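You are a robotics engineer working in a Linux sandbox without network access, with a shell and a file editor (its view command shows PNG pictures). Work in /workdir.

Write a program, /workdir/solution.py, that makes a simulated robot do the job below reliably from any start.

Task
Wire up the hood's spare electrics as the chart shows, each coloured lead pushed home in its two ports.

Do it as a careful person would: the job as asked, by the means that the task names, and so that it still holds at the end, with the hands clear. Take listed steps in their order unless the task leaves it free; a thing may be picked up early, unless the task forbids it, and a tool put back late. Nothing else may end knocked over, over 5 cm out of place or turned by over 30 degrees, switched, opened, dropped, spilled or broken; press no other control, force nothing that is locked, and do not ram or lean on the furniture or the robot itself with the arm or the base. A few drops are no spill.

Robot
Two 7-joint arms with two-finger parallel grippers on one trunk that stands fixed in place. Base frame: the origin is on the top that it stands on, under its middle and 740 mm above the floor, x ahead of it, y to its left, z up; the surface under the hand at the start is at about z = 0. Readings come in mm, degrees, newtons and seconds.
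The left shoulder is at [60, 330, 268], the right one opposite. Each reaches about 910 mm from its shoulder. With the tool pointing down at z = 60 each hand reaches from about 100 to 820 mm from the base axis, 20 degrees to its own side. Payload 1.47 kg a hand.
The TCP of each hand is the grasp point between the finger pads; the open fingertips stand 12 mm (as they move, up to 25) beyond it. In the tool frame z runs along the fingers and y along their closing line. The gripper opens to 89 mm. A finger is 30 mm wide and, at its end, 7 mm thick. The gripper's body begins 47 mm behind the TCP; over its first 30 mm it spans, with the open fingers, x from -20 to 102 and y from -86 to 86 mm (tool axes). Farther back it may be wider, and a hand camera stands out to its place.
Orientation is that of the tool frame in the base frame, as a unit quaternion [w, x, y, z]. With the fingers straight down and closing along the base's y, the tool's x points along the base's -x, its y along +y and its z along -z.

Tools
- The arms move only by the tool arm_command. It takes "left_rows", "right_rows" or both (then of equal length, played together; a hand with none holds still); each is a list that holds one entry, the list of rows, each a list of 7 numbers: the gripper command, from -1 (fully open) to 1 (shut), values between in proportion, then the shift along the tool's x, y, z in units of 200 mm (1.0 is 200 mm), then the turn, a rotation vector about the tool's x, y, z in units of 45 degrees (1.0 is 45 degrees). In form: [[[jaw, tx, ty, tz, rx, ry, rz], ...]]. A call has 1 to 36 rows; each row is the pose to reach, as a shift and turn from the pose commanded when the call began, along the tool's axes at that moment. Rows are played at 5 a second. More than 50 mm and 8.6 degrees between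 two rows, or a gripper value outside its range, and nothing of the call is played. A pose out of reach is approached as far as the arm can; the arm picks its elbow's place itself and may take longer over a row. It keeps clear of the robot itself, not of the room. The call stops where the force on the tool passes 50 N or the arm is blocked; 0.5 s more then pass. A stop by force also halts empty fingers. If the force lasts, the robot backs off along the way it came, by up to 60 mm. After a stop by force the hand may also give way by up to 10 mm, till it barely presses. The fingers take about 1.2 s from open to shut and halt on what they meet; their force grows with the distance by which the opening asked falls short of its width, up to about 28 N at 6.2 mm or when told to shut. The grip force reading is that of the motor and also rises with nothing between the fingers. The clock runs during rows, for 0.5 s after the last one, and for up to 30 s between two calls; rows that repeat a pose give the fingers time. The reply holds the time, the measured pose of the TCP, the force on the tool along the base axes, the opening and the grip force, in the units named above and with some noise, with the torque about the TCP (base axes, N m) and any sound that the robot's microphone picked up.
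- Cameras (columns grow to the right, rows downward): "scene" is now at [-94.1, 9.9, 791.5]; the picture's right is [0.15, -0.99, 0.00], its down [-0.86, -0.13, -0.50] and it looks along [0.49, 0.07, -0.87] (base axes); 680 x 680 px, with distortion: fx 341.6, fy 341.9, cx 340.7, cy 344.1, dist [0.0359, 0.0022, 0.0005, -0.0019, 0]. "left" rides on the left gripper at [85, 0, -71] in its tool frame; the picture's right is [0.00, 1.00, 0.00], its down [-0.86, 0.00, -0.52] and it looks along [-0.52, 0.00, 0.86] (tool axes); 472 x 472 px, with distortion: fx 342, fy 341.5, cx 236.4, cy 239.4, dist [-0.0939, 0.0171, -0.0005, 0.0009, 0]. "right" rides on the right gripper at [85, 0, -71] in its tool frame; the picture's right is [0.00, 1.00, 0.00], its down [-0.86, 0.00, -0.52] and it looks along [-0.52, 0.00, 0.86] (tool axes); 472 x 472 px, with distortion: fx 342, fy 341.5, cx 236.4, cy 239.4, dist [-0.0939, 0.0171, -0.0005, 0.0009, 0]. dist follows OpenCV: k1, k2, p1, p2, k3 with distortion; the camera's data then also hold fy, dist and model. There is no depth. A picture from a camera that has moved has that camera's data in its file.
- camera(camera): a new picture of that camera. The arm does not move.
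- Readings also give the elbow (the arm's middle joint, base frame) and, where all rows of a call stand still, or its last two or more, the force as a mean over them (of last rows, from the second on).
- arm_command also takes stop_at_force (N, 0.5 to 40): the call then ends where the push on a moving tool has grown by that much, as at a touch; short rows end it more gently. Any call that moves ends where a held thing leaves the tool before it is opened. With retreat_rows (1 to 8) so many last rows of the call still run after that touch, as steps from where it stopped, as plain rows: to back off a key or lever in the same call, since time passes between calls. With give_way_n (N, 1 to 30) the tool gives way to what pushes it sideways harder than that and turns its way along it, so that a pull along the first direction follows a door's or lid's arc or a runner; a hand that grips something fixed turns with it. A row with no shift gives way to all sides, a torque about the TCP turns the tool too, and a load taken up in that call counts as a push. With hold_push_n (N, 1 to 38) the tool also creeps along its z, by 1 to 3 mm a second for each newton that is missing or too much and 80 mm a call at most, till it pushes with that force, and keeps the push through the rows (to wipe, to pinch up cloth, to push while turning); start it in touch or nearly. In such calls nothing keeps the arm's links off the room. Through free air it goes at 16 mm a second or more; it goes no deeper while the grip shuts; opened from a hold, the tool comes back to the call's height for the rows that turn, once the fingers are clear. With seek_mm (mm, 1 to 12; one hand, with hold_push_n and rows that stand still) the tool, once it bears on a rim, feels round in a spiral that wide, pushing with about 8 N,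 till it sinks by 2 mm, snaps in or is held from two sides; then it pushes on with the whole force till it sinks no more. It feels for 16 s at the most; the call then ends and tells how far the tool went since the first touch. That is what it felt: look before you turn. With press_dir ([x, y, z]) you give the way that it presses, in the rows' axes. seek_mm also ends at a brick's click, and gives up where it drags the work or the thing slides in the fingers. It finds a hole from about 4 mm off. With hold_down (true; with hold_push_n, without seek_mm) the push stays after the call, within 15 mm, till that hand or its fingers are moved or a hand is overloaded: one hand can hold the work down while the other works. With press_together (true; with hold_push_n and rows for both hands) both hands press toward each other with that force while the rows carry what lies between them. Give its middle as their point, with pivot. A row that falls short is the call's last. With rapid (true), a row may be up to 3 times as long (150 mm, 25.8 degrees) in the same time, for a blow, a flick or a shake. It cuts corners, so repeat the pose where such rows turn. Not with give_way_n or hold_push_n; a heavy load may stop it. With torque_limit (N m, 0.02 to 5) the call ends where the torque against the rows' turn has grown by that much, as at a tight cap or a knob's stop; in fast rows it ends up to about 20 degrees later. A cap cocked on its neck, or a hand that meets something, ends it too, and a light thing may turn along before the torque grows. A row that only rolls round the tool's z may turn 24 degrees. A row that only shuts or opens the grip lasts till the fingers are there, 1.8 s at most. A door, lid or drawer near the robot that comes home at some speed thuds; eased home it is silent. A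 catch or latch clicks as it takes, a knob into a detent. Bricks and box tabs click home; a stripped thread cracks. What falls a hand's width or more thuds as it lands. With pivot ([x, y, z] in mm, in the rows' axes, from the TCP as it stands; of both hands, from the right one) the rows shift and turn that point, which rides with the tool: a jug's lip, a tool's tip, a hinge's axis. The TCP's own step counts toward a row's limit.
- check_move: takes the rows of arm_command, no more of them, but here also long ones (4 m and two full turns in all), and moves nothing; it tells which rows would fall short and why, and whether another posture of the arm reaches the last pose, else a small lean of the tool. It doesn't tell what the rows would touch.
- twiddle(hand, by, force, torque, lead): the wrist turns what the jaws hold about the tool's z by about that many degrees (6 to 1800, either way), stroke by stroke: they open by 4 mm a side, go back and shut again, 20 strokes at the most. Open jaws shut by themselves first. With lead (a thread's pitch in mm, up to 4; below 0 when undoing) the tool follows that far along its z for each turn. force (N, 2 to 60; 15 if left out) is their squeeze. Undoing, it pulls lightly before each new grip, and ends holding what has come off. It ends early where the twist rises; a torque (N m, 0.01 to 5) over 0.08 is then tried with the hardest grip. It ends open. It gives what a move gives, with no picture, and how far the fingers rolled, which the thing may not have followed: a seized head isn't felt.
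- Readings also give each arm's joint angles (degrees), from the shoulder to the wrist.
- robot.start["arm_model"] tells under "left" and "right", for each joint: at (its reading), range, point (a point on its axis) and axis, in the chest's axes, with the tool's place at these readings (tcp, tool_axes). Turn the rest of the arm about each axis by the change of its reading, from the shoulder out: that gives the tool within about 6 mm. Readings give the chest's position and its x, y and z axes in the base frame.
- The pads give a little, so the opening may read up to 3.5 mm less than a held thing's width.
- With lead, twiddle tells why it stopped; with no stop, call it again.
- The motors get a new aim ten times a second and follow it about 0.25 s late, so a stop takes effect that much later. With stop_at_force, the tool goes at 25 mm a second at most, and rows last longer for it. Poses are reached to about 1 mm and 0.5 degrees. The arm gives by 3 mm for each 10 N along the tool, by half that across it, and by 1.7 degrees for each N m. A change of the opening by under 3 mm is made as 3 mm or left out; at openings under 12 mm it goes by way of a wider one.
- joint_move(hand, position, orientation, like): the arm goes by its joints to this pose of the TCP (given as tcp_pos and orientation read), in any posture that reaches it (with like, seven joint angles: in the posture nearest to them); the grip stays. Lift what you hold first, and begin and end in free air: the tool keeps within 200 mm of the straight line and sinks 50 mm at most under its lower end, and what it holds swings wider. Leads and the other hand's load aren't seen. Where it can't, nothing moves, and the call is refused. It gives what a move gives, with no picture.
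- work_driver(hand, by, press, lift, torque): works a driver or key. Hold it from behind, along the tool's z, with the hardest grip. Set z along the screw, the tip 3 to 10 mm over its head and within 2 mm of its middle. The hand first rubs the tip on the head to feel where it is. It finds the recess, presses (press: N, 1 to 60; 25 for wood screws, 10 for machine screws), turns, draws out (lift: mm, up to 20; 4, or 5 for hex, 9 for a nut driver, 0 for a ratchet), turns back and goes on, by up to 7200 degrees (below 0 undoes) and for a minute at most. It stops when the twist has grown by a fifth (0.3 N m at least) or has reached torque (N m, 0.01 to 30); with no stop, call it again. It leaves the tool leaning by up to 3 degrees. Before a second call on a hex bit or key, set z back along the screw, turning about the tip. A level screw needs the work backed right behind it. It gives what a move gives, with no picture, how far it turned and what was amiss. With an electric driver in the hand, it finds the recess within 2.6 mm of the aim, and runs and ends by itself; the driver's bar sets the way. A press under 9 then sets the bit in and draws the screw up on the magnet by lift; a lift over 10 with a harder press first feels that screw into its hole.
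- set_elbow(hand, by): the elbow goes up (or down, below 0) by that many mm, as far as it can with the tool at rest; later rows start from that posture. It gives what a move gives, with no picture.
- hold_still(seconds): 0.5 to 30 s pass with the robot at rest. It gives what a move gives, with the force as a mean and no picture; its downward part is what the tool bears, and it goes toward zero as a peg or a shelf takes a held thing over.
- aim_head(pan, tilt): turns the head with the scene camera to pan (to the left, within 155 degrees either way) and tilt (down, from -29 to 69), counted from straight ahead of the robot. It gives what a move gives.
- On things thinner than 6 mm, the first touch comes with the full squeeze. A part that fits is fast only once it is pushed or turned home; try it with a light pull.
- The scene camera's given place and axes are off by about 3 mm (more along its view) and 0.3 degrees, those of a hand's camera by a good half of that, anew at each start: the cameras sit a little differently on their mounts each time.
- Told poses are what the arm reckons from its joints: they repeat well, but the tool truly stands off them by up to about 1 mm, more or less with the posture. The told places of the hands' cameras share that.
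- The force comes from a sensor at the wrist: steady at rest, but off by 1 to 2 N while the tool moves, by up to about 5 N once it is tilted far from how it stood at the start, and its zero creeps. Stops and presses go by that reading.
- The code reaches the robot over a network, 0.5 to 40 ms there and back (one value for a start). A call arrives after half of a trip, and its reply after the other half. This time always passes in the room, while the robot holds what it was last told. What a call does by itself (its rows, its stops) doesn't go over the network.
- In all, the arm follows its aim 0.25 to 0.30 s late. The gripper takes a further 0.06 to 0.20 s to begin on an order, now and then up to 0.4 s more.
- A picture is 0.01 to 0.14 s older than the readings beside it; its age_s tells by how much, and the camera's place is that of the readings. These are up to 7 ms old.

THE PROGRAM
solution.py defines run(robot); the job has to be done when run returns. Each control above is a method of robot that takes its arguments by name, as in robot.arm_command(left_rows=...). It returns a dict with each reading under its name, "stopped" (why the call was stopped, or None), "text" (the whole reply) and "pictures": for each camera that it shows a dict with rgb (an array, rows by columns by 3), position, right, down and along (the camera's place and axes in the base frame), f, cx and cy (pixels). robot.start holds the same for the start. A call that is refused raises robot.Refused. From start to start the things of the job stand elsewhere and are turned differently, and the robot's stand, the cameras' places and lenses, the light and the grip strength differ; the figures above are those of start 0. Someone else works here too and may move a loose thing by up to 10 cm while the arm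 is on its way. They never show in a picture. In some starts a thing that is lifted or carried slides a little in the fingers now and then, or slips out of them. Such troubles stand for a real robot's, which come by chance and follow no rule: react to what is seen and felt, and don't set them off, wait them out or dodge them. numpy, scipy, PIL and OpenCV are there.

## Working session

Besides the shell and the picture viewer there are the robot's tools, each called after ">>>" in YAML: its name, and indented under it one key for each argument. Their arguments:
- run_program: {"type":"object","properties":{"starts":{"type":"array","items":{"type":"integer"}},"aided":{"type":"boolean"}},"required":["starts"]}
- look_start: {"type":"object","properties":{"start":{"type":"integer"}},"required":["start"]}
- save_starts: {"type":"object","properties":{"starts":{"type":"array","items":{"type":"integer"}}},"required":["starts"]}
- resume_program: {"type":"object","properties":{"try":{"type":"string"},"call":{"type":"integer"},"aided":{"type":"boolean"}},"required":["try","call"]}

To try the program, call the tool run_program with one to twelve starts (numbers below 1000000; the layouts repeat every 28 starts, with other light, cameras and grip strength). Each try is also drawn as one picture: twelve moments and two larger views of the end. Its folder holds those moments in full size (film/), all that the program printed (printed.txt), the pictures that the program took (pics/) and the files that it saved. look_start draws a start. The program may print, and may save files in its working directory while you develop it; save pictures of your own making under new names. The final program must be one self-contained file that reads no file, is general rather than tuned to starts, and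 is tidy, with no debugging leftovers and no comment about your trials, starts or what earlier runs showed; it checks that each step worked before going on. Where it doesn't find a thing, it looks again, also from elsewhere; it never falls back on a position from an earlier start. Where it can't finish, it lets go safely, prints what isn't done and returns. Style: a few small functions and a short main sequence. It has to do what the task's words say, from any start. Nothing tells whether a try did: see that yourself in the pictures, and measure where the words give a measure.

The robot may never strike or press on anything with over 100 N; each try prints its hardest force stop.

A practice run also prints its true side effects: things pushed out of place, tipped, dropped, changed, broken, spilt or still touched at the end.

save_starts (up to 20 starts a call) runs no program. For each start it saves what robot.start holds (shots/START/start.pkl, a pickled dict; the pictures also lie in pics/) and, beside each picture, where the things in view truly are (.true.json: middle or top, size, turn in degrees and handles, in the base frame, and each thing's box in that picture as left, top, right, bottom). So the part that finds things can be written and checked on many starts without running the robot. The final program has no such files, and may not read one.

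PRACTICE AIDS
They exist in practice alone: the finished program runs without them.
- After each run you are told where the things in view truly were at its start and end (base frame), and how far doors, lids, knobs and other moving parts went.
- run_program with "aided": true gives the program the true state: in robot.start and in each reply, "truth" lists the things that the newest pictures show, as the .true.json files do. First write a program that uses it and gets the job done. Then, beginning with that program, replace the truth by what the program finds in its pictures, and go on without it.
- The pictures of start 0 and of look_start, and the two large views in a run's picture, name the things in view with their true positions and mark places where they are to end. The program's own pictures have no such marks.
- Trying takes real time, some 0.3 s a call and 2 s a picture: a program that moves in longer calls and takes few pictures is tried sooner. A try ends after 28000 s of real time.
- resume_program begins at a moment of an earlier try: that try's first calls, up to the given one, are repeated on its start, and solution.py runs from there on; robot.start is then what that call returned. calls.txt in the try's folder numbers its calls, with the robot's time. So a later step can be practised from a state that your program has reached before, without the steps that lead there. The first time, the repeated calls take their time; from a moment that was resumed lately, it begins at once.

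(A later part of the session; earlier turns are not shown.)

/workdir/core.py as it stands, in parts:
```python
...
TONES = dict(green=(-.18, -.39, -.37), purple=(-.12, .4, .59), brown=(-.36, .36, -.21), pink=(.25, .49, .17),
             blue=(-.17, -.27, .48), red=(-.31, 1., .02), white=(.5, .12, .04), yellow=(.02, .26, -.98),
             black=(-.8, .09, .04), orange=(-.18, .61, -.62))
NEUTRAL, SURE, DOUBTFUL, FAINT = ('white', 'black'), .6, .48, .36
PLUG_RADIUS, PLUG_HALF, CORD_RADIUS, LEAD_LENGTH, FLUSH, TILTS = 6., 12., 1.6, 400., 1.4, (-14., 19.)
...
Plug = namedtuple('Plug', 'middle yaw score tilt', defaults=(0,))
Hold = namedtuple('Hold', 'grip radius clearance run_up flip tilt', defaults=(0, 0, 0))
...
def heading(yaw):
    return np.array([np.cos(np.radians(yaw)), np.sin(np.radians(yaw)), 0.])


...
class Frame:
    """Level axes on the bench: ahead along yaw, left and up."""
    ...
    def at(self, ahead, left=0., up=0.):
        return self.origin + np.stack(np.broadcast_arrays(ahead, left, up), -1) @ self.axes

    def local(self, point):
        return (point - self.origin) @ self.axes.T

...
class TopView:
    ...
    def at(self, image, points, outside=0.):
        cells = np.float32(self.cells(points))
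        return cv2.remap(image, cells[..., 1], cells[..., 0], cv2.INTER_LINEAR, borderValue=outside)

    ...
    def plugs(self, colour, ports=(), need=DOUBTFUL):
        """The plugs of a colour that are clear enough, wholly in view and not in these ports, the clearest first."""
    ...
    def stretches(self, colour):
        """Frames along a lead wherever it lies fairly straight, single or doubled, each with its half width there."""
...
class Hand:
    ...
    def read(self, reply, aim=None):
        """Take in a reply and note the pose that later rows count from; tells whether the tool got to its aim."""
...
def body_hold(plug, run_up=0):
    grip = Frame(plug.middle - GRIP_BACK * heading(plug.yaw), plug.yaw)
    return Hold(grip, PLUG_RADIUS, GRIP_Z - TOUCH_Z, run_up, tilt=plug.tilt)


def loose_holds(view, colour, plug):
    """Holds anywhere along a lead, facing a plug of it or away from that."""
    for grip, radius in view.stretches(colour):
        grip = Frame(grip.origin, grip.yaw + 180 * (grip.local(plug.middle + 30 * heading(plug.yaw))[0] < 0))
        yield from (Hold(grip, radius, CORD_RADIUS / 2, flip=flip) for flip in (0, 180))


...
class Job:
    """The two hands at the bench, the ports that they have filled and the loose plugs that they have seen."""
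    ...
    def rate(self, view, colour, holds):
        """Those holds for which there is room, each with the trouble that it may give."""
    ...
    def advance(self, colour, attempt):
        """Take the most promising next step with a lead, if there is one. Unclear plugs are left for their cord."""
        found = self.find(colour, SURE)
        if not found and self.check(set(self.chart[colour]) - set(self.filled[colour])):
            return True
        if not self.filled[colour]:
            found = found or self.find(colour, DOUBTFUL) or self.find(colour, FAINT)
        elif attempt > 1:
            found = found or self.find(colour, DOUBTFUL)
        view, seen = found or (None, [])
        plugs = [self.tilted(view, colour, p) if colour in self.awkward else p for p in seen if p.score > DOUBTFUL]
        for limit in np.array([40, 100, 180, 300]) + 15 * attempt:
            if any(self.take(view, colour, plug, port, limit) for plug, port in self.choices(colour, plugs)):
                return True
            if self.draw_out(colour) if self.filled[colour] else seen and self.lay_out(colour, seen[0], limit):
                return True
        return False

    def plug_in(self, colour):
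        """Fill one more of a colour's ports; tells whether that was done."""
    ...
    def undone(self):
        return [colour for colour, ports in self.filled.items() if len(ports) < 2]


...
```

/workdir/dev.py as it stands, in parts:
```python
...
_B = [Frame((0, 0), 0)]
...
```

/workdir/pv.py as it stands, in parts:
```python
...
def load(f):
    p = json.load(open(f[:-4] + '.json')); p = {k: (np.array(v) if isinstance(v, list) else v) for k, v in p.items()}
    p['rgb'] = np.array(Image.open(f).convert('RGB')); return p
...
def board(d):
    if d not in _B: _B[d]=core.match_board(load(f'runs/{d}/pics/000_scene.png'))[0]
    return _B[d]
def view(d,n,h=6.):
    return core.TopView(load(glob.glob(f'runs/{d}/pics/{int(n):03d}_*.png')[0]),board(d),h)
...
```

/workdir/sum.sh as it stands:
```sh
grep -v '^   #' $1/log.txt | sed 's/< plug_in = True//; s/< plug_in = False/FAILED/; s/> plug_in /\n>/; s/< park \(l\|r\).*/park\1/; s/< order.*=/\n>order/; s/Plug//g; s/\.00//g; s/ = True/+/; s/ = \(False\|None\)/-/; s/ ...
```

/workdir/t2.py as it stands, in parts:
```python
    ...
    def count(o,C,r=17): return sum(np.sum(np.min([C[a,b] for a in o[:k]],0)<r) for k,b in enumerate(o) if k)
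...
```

View /workdir/v/a.png

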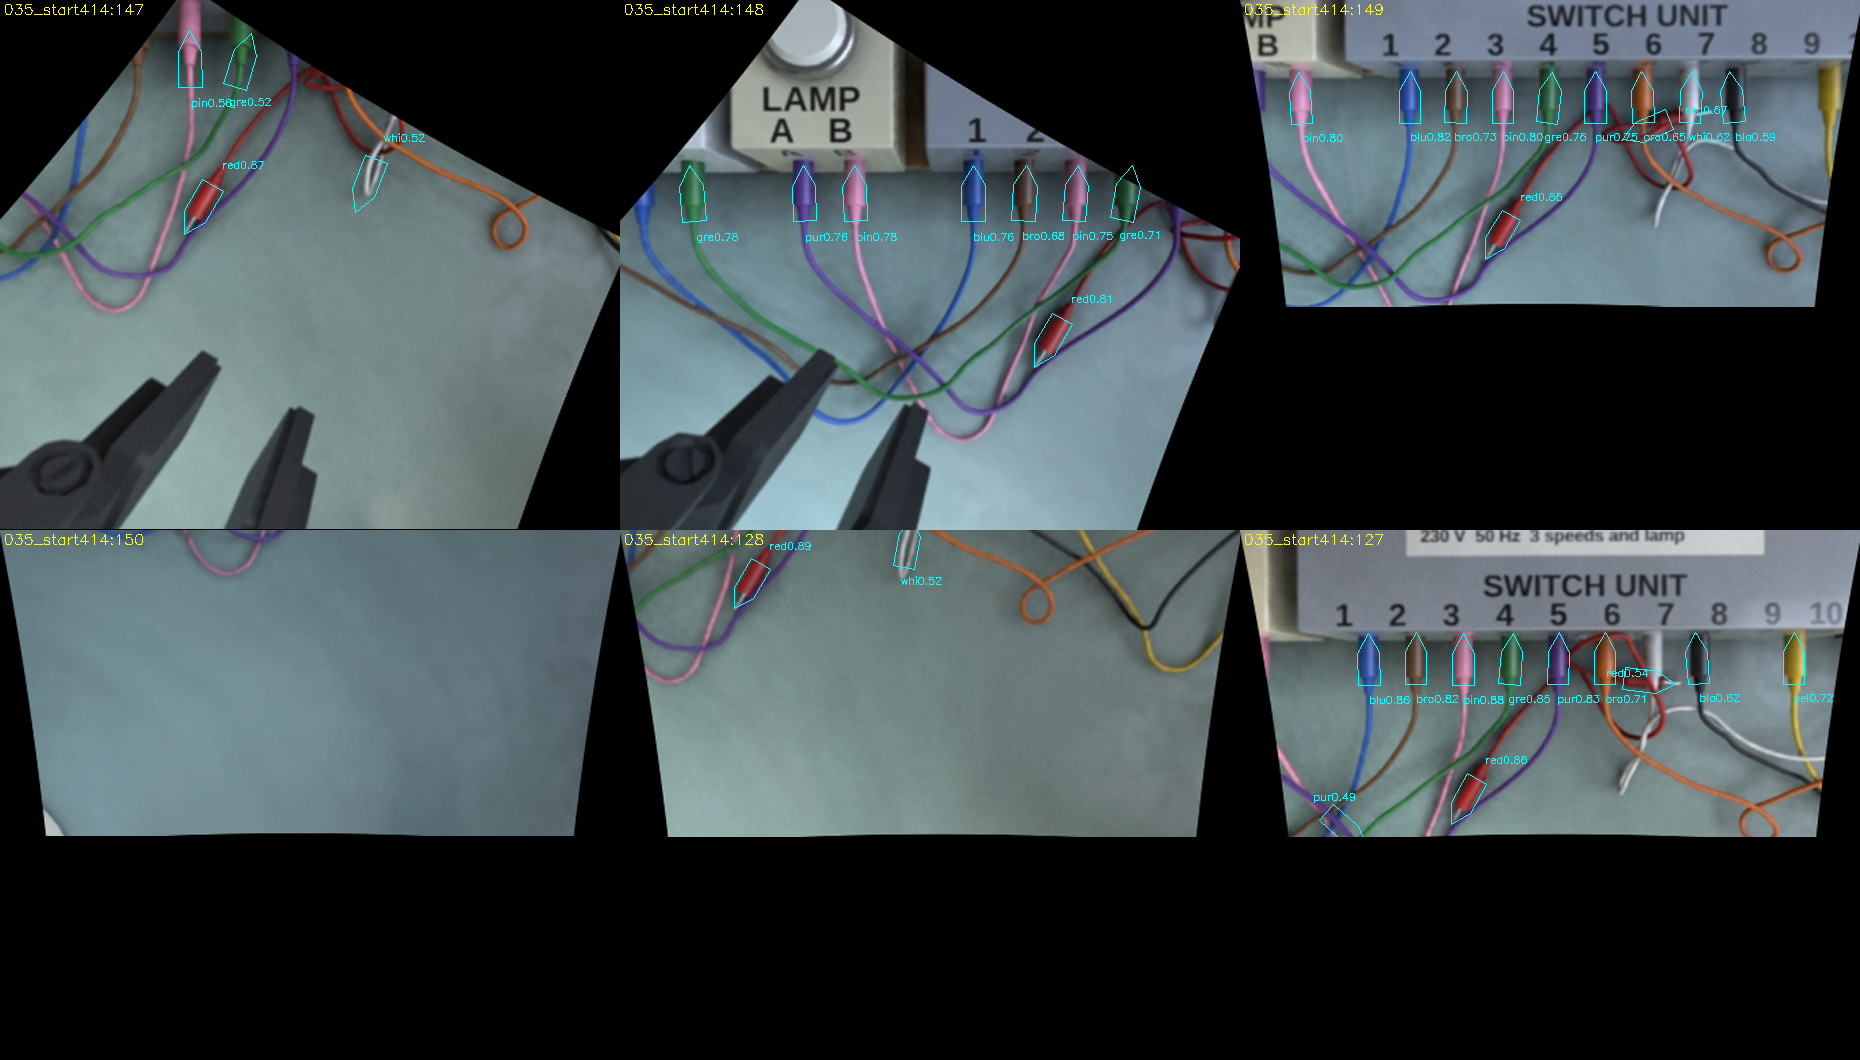

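```bash
cd /workdir && python - <<'E'
s=open('core.py').read()
def rep(a,b):
    global s
    assert s.count(a)==1,(a,s.count(a)); s=s.replace(a,b)
rep('''    """Holds anywhere along a lead, facing a plug of it or away from that."""
    for grip, radius in view.stretches(colour):
        grip = Frame(grip.origin, grip.yaw + 180 * (grip.local(plug.middle + 30 * heading(plug.yaw))[0] < 0))
        yield from (Hold(grip, radius, CORD_RADIUS / 2, flip=flip) for flip in (0, 180))
''','''    """Holds on a lead's plugs or anywhere along it, facing a plug of it or away from that."""
    holds = [body_hold(seen) for seen in view.plugs(colour, need=SURE)]
    for grip, radius in view.stretches(colour):
        grip = Frame(grip.origin, grip.yaw + 180 * (grip.local(plug.middle + 30 * heading(plug.yaw))[0] < 0))
        holds.append(Hold(grip, radius, CORD_RADIUS / 2))
    return [hold._replace(flip=flip) for hold in holds for flip in (0, 180)]
''')
open('core.py','w').write(s)
E
cat > t10.py <<'E'
import core, lv, re, glob, sys
from core import *
class J(Job):
    def __init__(s,B,wired): s.board=B; s.tried=[]; s.filled={c:(CH[c] if c in wired else []) for c in TONES}
CH=dict(blue=[330,135],brown=[360,105],pink=[205,75],green=[300,45],purple=[235,15],orange=[-15,-235],white=[-45,-205],black=[-75,-295],red=[-105,-265],yellow=[-135,-325])
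def show(d,n,colour,a,v,y,wired):
    V=lv.lv(f'runs/{d}/view{n:03d}.pkl'); B=V.board; j=J(B,wired); plug=Plug(B.at(a,v),B.yaw+y,1)
    r=[(t+3*h.radius+norm(h.grip.origin-plug.middle)/10,h) for t,h in j.rate(V,colour,loose_holds(V,colour,plug))]
    r.sort(key=first); f=lambda e,h:'%s%.0f@%.0f,%.0f%s:%.0f'%('B' if h.clearance>2 else 'C',h.radius,*B.local(h.grip.origin)[:2],'f'*bool(h.flip),e)
    print(d,n,colour,[f(*x) for x in r[:3]],[f(*x) for x in r if x[1].clearance>2][:2])
for n in (69,70,127,128,149): show('035_start414',n,'red',-35,-51,-106,set(TONES)-{'red'})
# every real lay_out of recent runs
for d in sorted(glob.glob('runs/03[35]_*')):
    wired=set(); txt=open(d+'/log.txt').read().split('\n'); colour=None; plug=None
    for l in txt:
        if l.startswith('> plug_in'):
            if colour and l.split()[-1]!=colour: wired.add(colour)
            colour=l.split()[-1]
        m=re.match(r'find v\d+ \(Plug\((-?\d+),(-?\d+) y(-?\d+)',l)
        if m: plug=list(map(int,m.groups()))
        m=re.match(r'v(\d+) C',l)
        if m and '414' not in d: show(d[5:],int(m[1]),colour,*plug,wired-{colour})
E
python t10.py
```

```text
035_start414 69 red ['C3@-79,59:393', 'B6@-103,74f:399', 'C2@-70,52:402'] ['B6@-103,74f:399']
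035_start414 70 red ['C6@-90,69:295', 'C6@-100,75:308', 'C6@-100,76:310'] []
035_start414 127 red ['C3@-79,61:355', 'B6@-104,75f:356', 'C2@-64,50:373'] ['B6@-104,75f:356']
035_start414 128 red ['B6@-100,76f:315', 'C6@-90,70:420', 'C6@-96,73:480'] ['B6@-100,76f:315']
035_start414 149 red ['C5@-63,-57:270', 'C5@-66,-57:270', 'C3@-79,60:332'] ['B6@-103,74f:346']
033_start338 8 purple ['C2@-114,304:13', 'C2@-109,304:14', 'C2@-140,303:15'] ['B6@-54,300:131']
033_start338 17 brown ['C2@-247,107:17', 'C2@-254,108:17', 'C2@-262,107:18'] ['B6@-148,94:302', 'B6@-148,94f:311']
033_start338 22 brown ['C2@-252,67:13', 'C2@-264,64:15', 'C2@-270,63:15'] ['B6@-176,83:240', 'B6@-176,83f:249']
033_start338 41 black ['C2@-154,-304:14', 'C2@-190,-273:15', 'C2@-197,-274:16'] ['B6@-119,-259:99', 'B6@-119,-259f:108']
033_start340 6 pink ['C2@-114,140:13', 'C2@-118,143:14', 'C2@-122,147:14'] ['B6@-73,104:165', 'B6@-51,129:173']
033_start342 8 brown ['C2@-231,219:17', 'C2@-244,220:18', 'C2@-250,186:19'] ['B6@-127,209:293', 'B6@-127,209f:302']
033_start342 19 green ['C6@-176,238:25', 'B6@-179,240:25', 'C6@-173,235:30'] ['B6@-179,240:25', 'B6@-179,240f:34']
033_start342 36 white ['C6@-48,-77:29', 'C2@-123,-178:51', 'C6@-54,-81:53'] []
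033_start344 8 brown ['C2@-155,205:11', 'C2@-141,172:11', 'C2@-148,171:12'] ['B6@-107,210:211']
033_start344 17 pink ['C2@-244,147:17', 'C2@-249,149:18', 'C2@-254,151:18'] []
033_start345 28 white ['C2@-130,-101:13', 'C2@-176,-102:17', 'C2@-187,-102:18'] ['B6@-88,-99:141', 'B6@-86,-135:245']
033_start349 11 purple ['C2@-156,258:13', 'C2@-151,261:13', 'C2@-168,249:15'] ['B6@-95,258:91', 'B6@-120,285:207']
033_start349 21 brown ['C2@-240,102:18', 'C2@-245,100:19', 'C2@-251,133:21'] ['B6@-122,125:134', 'B6@-122,125f:143']
033_start349 25 brown ['C2@-228,116:11', 'C2@-231,139:11', 'C2@-228,113:11'] ['B6@-224,76:37', 'B6@-224,76f:46']
033_start349 39 yellow ['C2@-203,-197:15', 'C2@-209,-195:15', 'C2@-192,-201:16'] ['B6@-147,-217:133', 'B6@-147,-217f:142']
033_start350 21 yellow ['C3@-171,-180:19', 'C2@-226,-133:21', 'C2@-204,-97:21'] ['B6@-122,-209:157', 'B6@-122,-209f:166']
033_start350 40 black ['C7@-211,54:29', 'C8@-203,81:30', 'C8@-205,74:30'] ['B6@-199,89:43', 'B6@-199,89f:52']
033_start358 31 green ['C6@-142,288:22', 'C4@-143,281:25', 'C8@-141,292:28'] ['B6@-142,154:143', 'B6@-142,154f:152']
033_start358 55 green ['B6@-164,67:19', 'C6@-172,61:20', 'C6@-169,63:20'] ['B6@-164,67:19', 'B6@-164,67f:28']
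033_start358 87 black ['C2@-180,-265:13', 'C2@-185,-261:13', 'C2@-197,-251:14'] ['B6@-135,-284:220', 'B6@-135,-284f:229']
033_start358 101 red ['C2@-299,-106:11', 'C2@-285,-103:13', 'C3@-313,-110:14'] ['B6@-337,-116:28', 'B6@-337,-116f:37']
033_start358 123 green ['C5@-187,-23:32', 'C6@-189,-16:34', 'C6@-190,-12:35'] []
035_start372 8 brown ['C2@-156,205:12', 'C2@-162,170:14', 'C2@-181,167:15'] ['B6@-107,211:233']
035_start372 17 pink ['C2@-233,108:16', 'C2@-226,138:16', 'C2@-228,139:16'] ['B6@-153,111:329', 'B6@-156,95:334']
035_start372 47 yellow ['C2@-218,-158:14', 'C2@-226,-120:14', 'C2@-234,-120:15'] ['B6@-161,-120:217', 'B6@-161,-120f:226']
035_start376 10 green ['C6@-119,313:22', 'C6@-121,304:22', 'C6@-119,313f:31'] ['B6@-118,317:31', 'B6@-118,317f:40']
035_start376 25 brown ['C2@-170,238:21', 'C2@-177,241:22', 'C2@-187,201:23'] []
035_start376 29 brown ['B6@-208,82:28', 'C7@-255,189:32', 'C7@-262,193:32'] ['B6@-208,82:28', 'B6@-208,82f:37']
035_start376 48 black ['C2@-160,-290:12', 'C2@-170,-289:13', 'C2@-184,-288:14'] ['B6@-112,-261:126', 'B6@-121,-296:162']
035_start378 21 yellow ['C2@-177,-176:21', 'C2@-233,-128:22', 'C2@-239,-122:23'] ['B6@-122,-209:119', 'B6@-122,-209f:128']
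035_start386 97 black ['C2@-191,-254:13', 'C2@-195,-250:14', 'C2@-203,-243:15'] []
035_start391 8 brown ['C2@-172,248:19', 'C2@-180,248:20', 'C2@-155,250:21'] ['B6@-48,261:94']
035_start391 17 purple ['C2@-150,194:11', 'C2@-161,192:12', 'C2@-171,190:13'] ['B6@-106,201:430', 'B6@-94,198f:500']
035_start391 25 blue ['C2@-128,26:15', 'C2@-141,27:15', 'C2@-146,27:16'] []
035_start398 8 brown ['C2@-231,216:17', 'C2@-247,217:18', 'C2@-255,218:19'] []
035_start398 38 white ['C7@-192,-206:48', 'C7@-192,-206f:57', 'C8@-194,-209:103'] []
035_start400 8 brown ['C2@-143,207:10', 'C2@-149,206:11', 'C2@-136,172:12'] ['B6@-107,210:105']
035_start400 31 black ['C2@-248,-214:17', 'C2@-256,-213:18', 'C2@-219,-190:18'] ['B6@-163,-239:60', 'B6@-163,-239f:69']
035_start400 42 yellow ['C2@-331,-157:43', 'C2@-342,-155:43', 'C6@-146,-119:49'] ['B6@-164,-121:114', 'B6@-167,-157:119']
035_start400 53 yellow ['C6@-191,-203:22', 'B6@-191,-206:31', 'C6@-191,-203f:31'] ['B6@-191,-206:31', 'B6@-191,-206f:40']
035_start400 65 red ['C2@-85,-12:14', 'C2@-93,-17:14', 'C2@-99,-21:15'] []
035_start404 16 green ['C4@-147,146:119', 'C4@-147,146f:128', 'C2@-147,197:132'] ['B6@-125,315:153', 'B6@-125,315f:162']
035_start404 33 green ['C4@-131,285:100', 'C4@-131,285f:109', 'C5@-130,288:120'] ['B6@-125,315:177', 'B6@-125,315f:186']
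035_start404 50 yellow ['C2@-191,-181:14', 'C2@-185,-215:15', 'C2@-197,-180:15'] ['B6@-124,-185:107', 'B6@-124,-185f:116']
035_start419 13 purple ['C2@-126,127:18', 'C2@-126,127f:27', 'C2@-122,135:93'] ['B6@-106,219:114', 'B6@-106,219f:123']
035_start419 24 blue ['C2@-172,64:12', 'C2@-185,38:13', 'C2@-181,67:14'] ['B6@-132,26:59', 'B6@-132,26f:68']
035_start428 8 brown ['C2@-147,206:11', 'C2@-153,205:11', 'C2@-141,172:12'] ['B6@-108,210:210']
035_start428 17 pink ['C2@-250,114:17', 'C2@-255,115:18', 'C2@-260,115:18'] ['B6@-157,97:366', 'B6@-157,97f:375']
035_start428 39 black ['C2@-196,-237:11', 'C2@-202,-235:12', 'C2@-188,-206:12'] ['B6@-160,-246:63', 'B6@-160,-246f:72']
035_start428 63 orange ['C2@-353,-398:64', 'C2@-353,-398f:73', 'C2@-222,-390:102'] ['B6@-174,-385:241', 'B6@-174,-385f:250']
035_start428 71 orange ['C9@-211,-375:84', 'C9@-211,-375f:93', 'C2@-348,-394:101'] ['B6@-180,-366:188', 'B6@-180,-366f:197']
035_start428 79 orange ['C4@-396,-336:80', 'C4@-396,-336f:89', 'C7@-405,-323:122'] []
035_start456 20 pink ['C2@-219,146:16', 'C2@-242,119:16', 'C2@-232,150:17'] ['B6@-144,124:313', 'B6@-149,110:318']
035_start456 41 yellow ['C2@-202,-155:13', 'C2@-208,-155:13', 'C2@-215,-156:14'] ['B6@-163,-119:140', 'B6@-163,-119f:149']
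035_start456 59 orange ['C2@-275,-365:18', 'C2@-282,-395:18', 'C2@-291,-397:19'] ['B6@-180,-371:261', 'B6@-180,-371f:270']
```

```bash
cd /workdir && sed -i 's/np.array(\[40, 100, 180, 300\])/np.array([40, 100, 180, 300, 450])/' core.py && grep -n '450' core.py; cat exp.py | head -60; cat build.sh; grep -n 'plug_in  red' -B6 -A4 runs/035_start414/log.txt | head -30 | cut -c1-160; head -12 runs/035_start414/log.txt | cut -c1-120; grep '^ports' runs/035_start414/log.txt; sed -n 738,748p runs/035_start414/calls.txt
```

```text
996:        for limit in np.array([40, 100, 180, 300, 450]) + 15 * attempt:

def setup(robot, n, origin, yaw, side):
    real = robot.start
    robot.start = _pickle.load(open('/workdir/shots/%d/start.pkl' % n, 'rb'))
    globals()['find_board'] = lambda r: Frame(origin, yaw)
    _B[0] = Frame(origin, yaw)
    job = Job(robot)
    job.chart = dict(blue=[330,135],brown=[360,105],pink=[205,75],green=[300,45],purple=[235,15],orange=[-15,-235],white=[-45,-205],black=[-75,-295],red=[-105,-265],yellow=[-135,-325])
    r = robot.hold_still(seconds=.5)
    for h in job.hands: h.read(r)
    job.busy = job.hands[side]
    return job
_K = [0]
def side_view(job, plug, name):
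    hand = job.busy
    for turn in (90, -90):
        pose = Frame(plug.middle, plug.yaw + turn).pose(-75, 0, 75, 25)
        if hand.travel(pose):
            pic = hand.picture(pose)
            z, a = np.mgrid[45:-10:-.2, -80:40:.2]
            cv2.imwrite('side_%s.png' % name, sample(pic, pic['rgb'], Frame(*plug[:2]).at(a, 0, z), 0)[..., ::-1]); hand.rise()
            return
def held(hand, name):
    cv2.imwrite('held_%s.png' % name, hand.picture(hand.aim)['rgb'][..., ::-1])
def see(job, place):
    view = job.view_of(place, LOOK_Z)
    plug = view.plugs('blue', [330])[0]; _log('X plug', _s(plug)); return plug
def _run(robot):
    job = setup(robot, 207, (464.5, 9.7), .05, 0); hand = job.busy
    hand.park()
    job.board = job.measure_ports(hand, 2)
    def truth(tag):
        job.view_of(job.board.at(-25, 150), SURVEY_Z)
        r = robot.camera(camera='left')
        _log('X', tag, [(t['name'][:5], np.round(t['centre'], 2).tolist()) for t in r['truth'] if 'plug' in t['name']])
    truth('before')
    for port in (105, 45):
        hand = job.send(port_pose(job.board, port, 10), port_pose(job.board, port, -7))
        if take_at_port(hand, port, -1):
            for force in (4, 8, 12, 16, 22, 30):
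                r = hand.feel(port_pose(hand.board, port, 14, GRIP_Z - 2), force=force, pace=1)
                _log('X pull', port, force, r, hand.heard, _s(hand.pose[0]))
                if r or hand.heard: break
            hand.let_go()
cat /workdir/core.py /workdir/dev.py > /workdir/solution.py
787-   #739 t1519 R arm_c1 [-14.4, -293.8, 64.5] y-0 w12.2 F[-1, 0, 0] j[40, -45, 105, -148, -57, -22] el-236 
788-   #740 t1520 R arm_c1 [-14.5, -293.9, 64.5] y-0 w21.7 F[-1, -1, 0] j[40, -45, 105, -148, -56, -22] el-236 
789-   #741 t1521 R arm_c2 [-25.9, -294.0, 64.1] y-0 w21.7 F[0, 0, 0] j[38, -45, 108, -149, -55, -22] el-237 
790-   #742 t1522 R arm_c3 [-26.3, -293.3, 106.5] y-0 w21.7 F[0, 0, 0] j[34, -48, 107, -152, -60, -19] el-241 
791-   #743 t1523 R arm_c2 [-26.4, -294.1, 170.0] y-0 w21.7 F[0, 0, 0] j[29, -52, 103, -157, -68, -15] el-249 
792-< plug_in = True
793:> plug_in  red
794-   #744 t1525 R joint [-187.2, -151.6, 282.2] y41 w21.7 F[0, 0, 0] j[-7, 1, 117, -168, -72, -15] el-332 
795-   #745 t1529 R joint [-154.6, -194.9, 283.3] y-7 w21.7 F[0, 0, 0] j[-38, -1, 141, 0, 77, -143] el-413 
796-   #746 t1531 R joint [25.8, -59.9, 180.2] y0 w21.7 F[0, 0, 0] j[22, 1, 95, 7, 77, -153] el-263 
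797-   #748 t1532 R arm_c1 [25.5, -60.1, 180.3] y0 w21.7 F[0, 0, 0] j[22, 1, 95, 7, 77, -153] el-264 
--
1262-   #1154 t2029 R arm_c1 [-58.0, -110.2, 269.7] y0 w21.7 F[0, 0, 0] j[-1, 0, 109, 8, 85, -152] el-315 
1263-   #1156 t2031 R joint [-154.4, -194.5, 283.0] y-6 w21.7 F[0, 0, 0] j[-38, -1, 141, 0, 77, -143] el-412 
1264-   #1157 t2035 R joint [-186.9, -151.1, 282.7] y38 w21.7 F[0, 0, 0] j[-7, 6, 117, -167, -72, -13] el-329 
1265-   #1158 t2037 R joint [-58.1, -340.2, 270.1] y0 w21.7 F[0, 0, 0] j[21, -38, 93, -170, -87, -12] el-299 
1266-   #1160 t2038 R arm_c1 [-58.1, -340.3, 270.1] y0 w21.7 F[0, 0, 0] j[21, -38, 93, -170, -87, -12] el-299 
1267-< order  (red) = (red)
1268:> plug_in  red
1269-   #1162 t2040 R joint [-186.9, -151.3, 282.0] y38 w21.7 F[1, 0, 0] j[-7, 1, 117, -168, -72, -12] el-331 
1270-   #1163 t2045 R joint [-154.6, -194.6, 283.7] y-7 w21.7 F[0, 0, 0] j[-38, -1, 141, -1, 77, -142] el-414 
1271-   #1164 t2047 R joint [37.0, -26.2, 179.1] y0 w21.7 F[0, 0, 0] j[27, 2, 87, 7, 79, -150] el-247 
1272-   #1166 t2048 R arm_c1 [36.8, -26.4, 179.9] y0 w21.7 F[0, 0, 0] j[27, 2, 88, 7, 79, -150] el-248 
--
1639-   #1490 t2431 R arm_c1 [-57.9, -110.3, 269.9] y-0 w21.7 F[0, -1, 0] j[-1, 0, 109, 8, 85, -152] el-316 
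1640-   #1492 t2433 R joint [-155.5, -194.9, 282.8] y-7 w21.7 F[0, -1, 0] j[-38, -1, 141, 0, 77, -143] el-413 
1641-   #1493 t2440 R joint [-186.5, -151.4, 282.4] y38 w21.7 F[0, 0, 0] j[-7, -2, 117, -168, -72, -11] el-333 
1642-   #1494 t2441 R joint [-57.6, -340.5, 270.4] y-0 w21.7 F[0, -1, 0] j[21, -38, 93, -170, -87, -12] el-300 
1643-   #1496 t2442 R arm_c1 [-57.9, -340.0, 270.3] y-0 w21.7 F[0, 0, 0] j[21, -38, 93, -170, -87, -11] el-300 
1644-< order  (red) = (red)
board [474.1  11.7   0. ] 0.2
   #1 t3 R joint [-144.5, -341.0, 636.8] y-44 w88.9 F[0, 0, -1] j[-45, 0, 98, -1, 88, -142] el-345 
< park right = None
   #2 t5 L joint [-89.5, -0.4, 379.9] y-0 w88.9 F[0, 0, 0] j[-23, 7, 127, -38, 58, -106] el367 
   #4 t7 L arm_c1 [-89.6, -0.3, 379.6] y-0 w22.0 F[0, 0, 0] j[-23, 7, 127, -38, 58, -106] el367 
   #6 t8 L joint [-74.6, 60.2, 170.6] y-0 w22.0 F[0, 0, 0] j[-14, 3, 148, -32, 30, -112] el330 
   #8 t10 L arm_c2 [-74.8, 60.0, 125.0] y0 w22.0 F[0, 0, 0] j[-7, 4, 149, -42, 24, -103] el307 
   #10 t10 L arm_c2 [-75.1, 59.5, 170.3] y0 w22.0 F[0, 0, 0] j[-14, 4, 148, -32, 31, -112] el329 
   #11 t12 L joint [-154.4, 192.4, 283.1] y42 w22.0 F[0, 0, 0] j[-38, 0, 141, 0, 77, -112] el382 
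   #12 t17 L joint [-136.3, 243.4, 282.3] y-7 w22.0 F[0, 0, 0] j[-7, 2, 117, 169, -72, 23] el311 
   #13 t19 L joint [-74.9, 269.9, 170.0] y-0 w22.0 F[0, 0, 0] j[-13, 2, 139, 168, -30, 24] el321 
   #15 t20 L arm_c2 [-75.4, 270.2, 124.8] y-0 w22.0 F[0, 0, 0] j[-8, 5, 143, 163, -22, 31] el313 
ports [464.3   8.9   0. ] -0.09 1.0
ports [465.3   9.4   0. ] -0.09 1.0
738 1517.9 s arm_command
739 1518.7 s arm_command
740 1519.8 s arm_command
741 1520.8 s arm_command
742 1522.0 s arm_command
743 1523.0 s arm_command
744 1524.8 s joint_move
745 1529.1 s joint_move
746 1531.2 s joint_move
747 1531.2 s check_move
748 1532.0 s arm_command
```

>>> save_starts:
  starts: [414]

```text
shots/414: start.pkl, pics/000_scene.true.json, pics/000_right.true.json, pics/000_left.true.json
```

```bash
cd /workdir && cat > exp2.py <<'E'

def _run(robot):
    origin, yaw = (464.3, 8.9), -.09
    robot.start = _pickle.load(open('/workdir/shots/414/start.pkl', 'rb'))
    globals()['find_board'] = lambda r: Frame(origin, yaw)
    _B[0] = Frame(origin, yaw)
    job = Job(robot)
    job.chart = dict(blue=[330,135],brown=[360,105],pink=[205,75],green=[300,45],purple=[235,15],orange=[-15,-235],white=[-45,-205],black=[-75,-295],red=[-105,-265],yellow=[-135,-325])
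    r = robot.hold_still(seconds=.5)
    for h in job.hands: h.read(r)
    job.hands[1].board = Frame((465.3, 9.4), yaw)
    job.busy = job.hands[1]
    for c in TONES: job.filled[c] = [] if c in ('red', 'orange') else list(job.chart[c])
    job.sightings['red'] = [Plug(job.board.at(-35, -51), -106, .62)]
    for _ in range(2):
        while 'red' in job.undone() and job.plug_in('red'): pass
    print(job.undone())
E
cat core.py dev.py exp2.py > solution.py
```

```text
(no output)
```

>>> resume_program:
  try: "035_start414"
  call: 743

```text
start 414: the program ran to its end; ended at 1881 s after 211 calls; force stops 0; side effects: none; picture: runs/037_start414/film.png
truly, at the start (base frame, mm): green lead middle [259.0, 377.0, 3.0]; green plug middle [366.0, 423.0, 6.0], turned 110.0 degrees; green plug middle [369.0, 386.0, 6.0], turned 102.0 degrees; purple lead middle [238.0, 345.0, 3.0]; purple plug middle [344.0, 320.0, 6.0], turned 66.0 degrees; purple plug middle [338.0, 286.0, 6.0], turned 68.0 degrees; brown lead middle [299.0, 241.0, 2.0]; brown plug middle [409.0, 269.0, 6.0], turned 95.0 degrees; brown plug middle [412.0, 234.0, 6.0], turned 95.0 degrees; pink lead middle [281.0, 176.0, 2.0]; pink plug middle [393.0, 162.0, 6.0], turned 74.0 degrees; pink plug middle [384.0, 128.0, 6.0], turned 74.0 degrees; blue lead middle [283.0, 93.0, 2.0]; blue plug middle [395.0, 84.0, 6.0], turned 76.0 degrees; blue plug middle [387.0, 49.0, 6.0], turned 76.0 degrees; red lead middle [244.0, -40.0, 3.0]
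truly, at the end (base frame, mm): green lead middle [366.0, 190.0, 37.0]; green plug middle [454.0, 310.0, 42.0], turned 90.0 degrees; green plug middle [454.0, 55.0, 42.0], turned 89.0 degrees; purple lead middle [366.0, 118.0, 38.0]; purple plug middle [454.0, 25.0, 42.0], turned -93.0 degrees; purple plug middle [454.0, 245.0, 42.0], turned 90.0 degrees; brown lead middle [370.0, 238.0, 24.0]; brown plug middle [454.0, 370.0, 42.0], turned 90.0 degrees; brown plug middle [454.0, 115.0, 42.0], turned 90.0 degrees; pink lead middle [350.0, 152.0, 18.0]; pink plug middle [454.0, 215.0, 42.0], turned 90.0 degrees; pink plug middle [454.0, 85.0, 42.0], turned 90.0 degrees; blue lead middle [365.0, 231.0, 28.0]; blue plug middle [454.0, 145.0, 42.0], turned -90.0 degrees; blue plug middle [454.0, 340.0, 42.0], turned 90.0 degrees; red lead middle [400.0, -181.0, 39.0]
['orange']
```

```bash
cd /workdir; sh sum.sh runs/037_start414 2500; n=$(ls runs/037_start414/view*.pkl | wc -l); echo $n; python lv.py raw 037_start414:$((n-5)),$((n-3)),$n
```

```text
> red v1 ((-36,-50 y-110 s0.60)) LAY40#7 v3 none LAY100#15 v5 none LAY180#23 v7 none LAY300#31 rgrasp-#43 v9 C6@-96,74:248->(F(-220,-90 y0) F(-220,90 y0) 460) v11 ((-107,78 y147)) LAY55#68 v15 none LAY115#76 v17 none LAY195#84 v19 none LAY315#92 v21 none LAY465#100 rgrasp+ v22 B+0:343->(F(-220,90 y0) F(-220,-90 y0) 460) v23 ((-261,-125 y-50)) TILT18 B+0:21 rgrasp+ push-105+s 
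> red v26 ((-253,86 y19 s0.73)) DRAW#165 lgrasp+ pop push-265+ ->((-220,-90 y0 s1)) v29 ((-209,-105 y65 s0.76)) B+24:53 lgrasp+ push-105+s real 1795 s 
 plain
 t1881 
31
```

View /workdir/v/a.png

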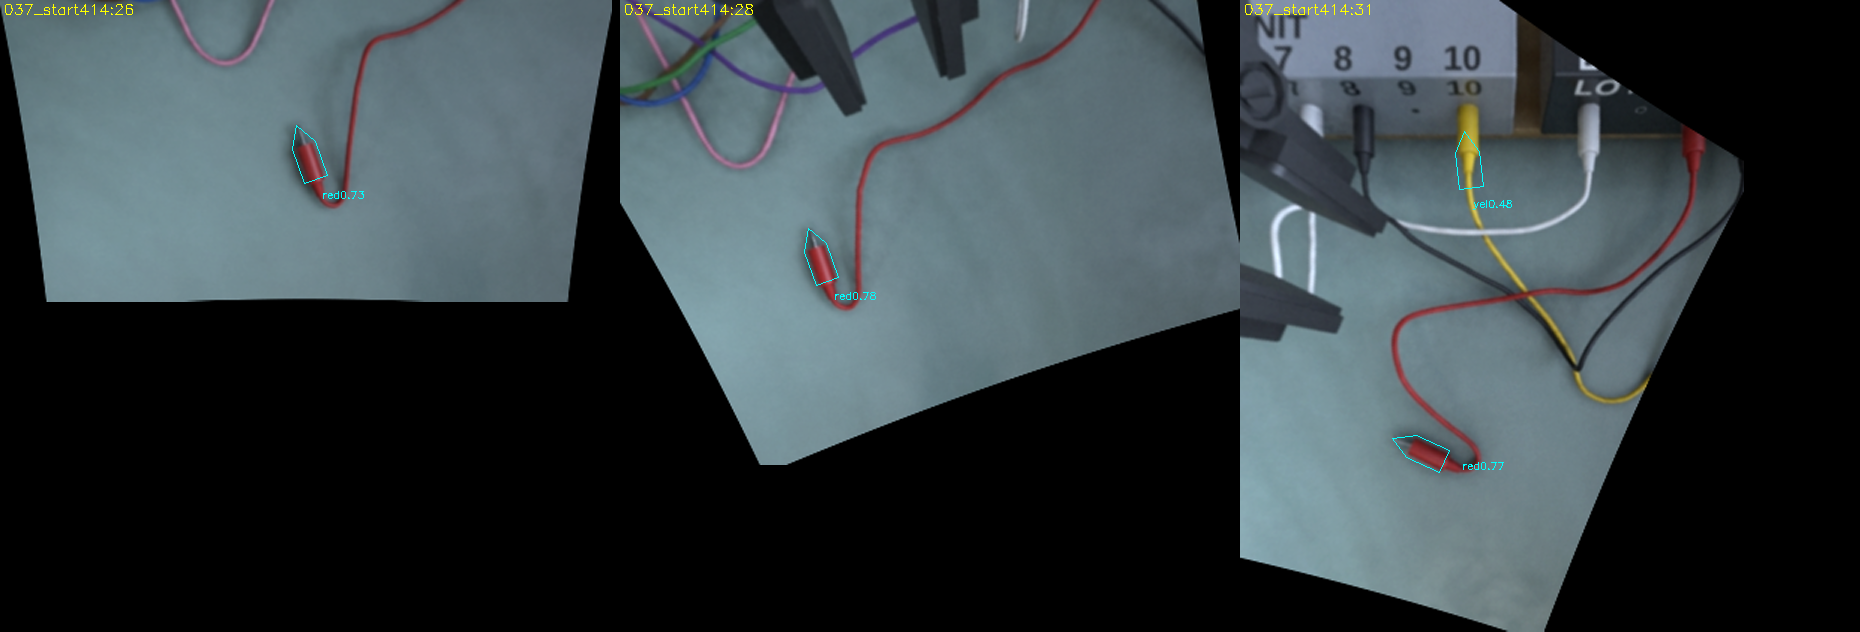

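```bash
cd /workdir && cp core.py old/core_v14.py && cp core.py solution.py && python -c "import solution; print('ok')" && awk 'length>120' solution.py | wc -l && wc -l solution.py
```

```text
ok
0
1080 solution.py
```

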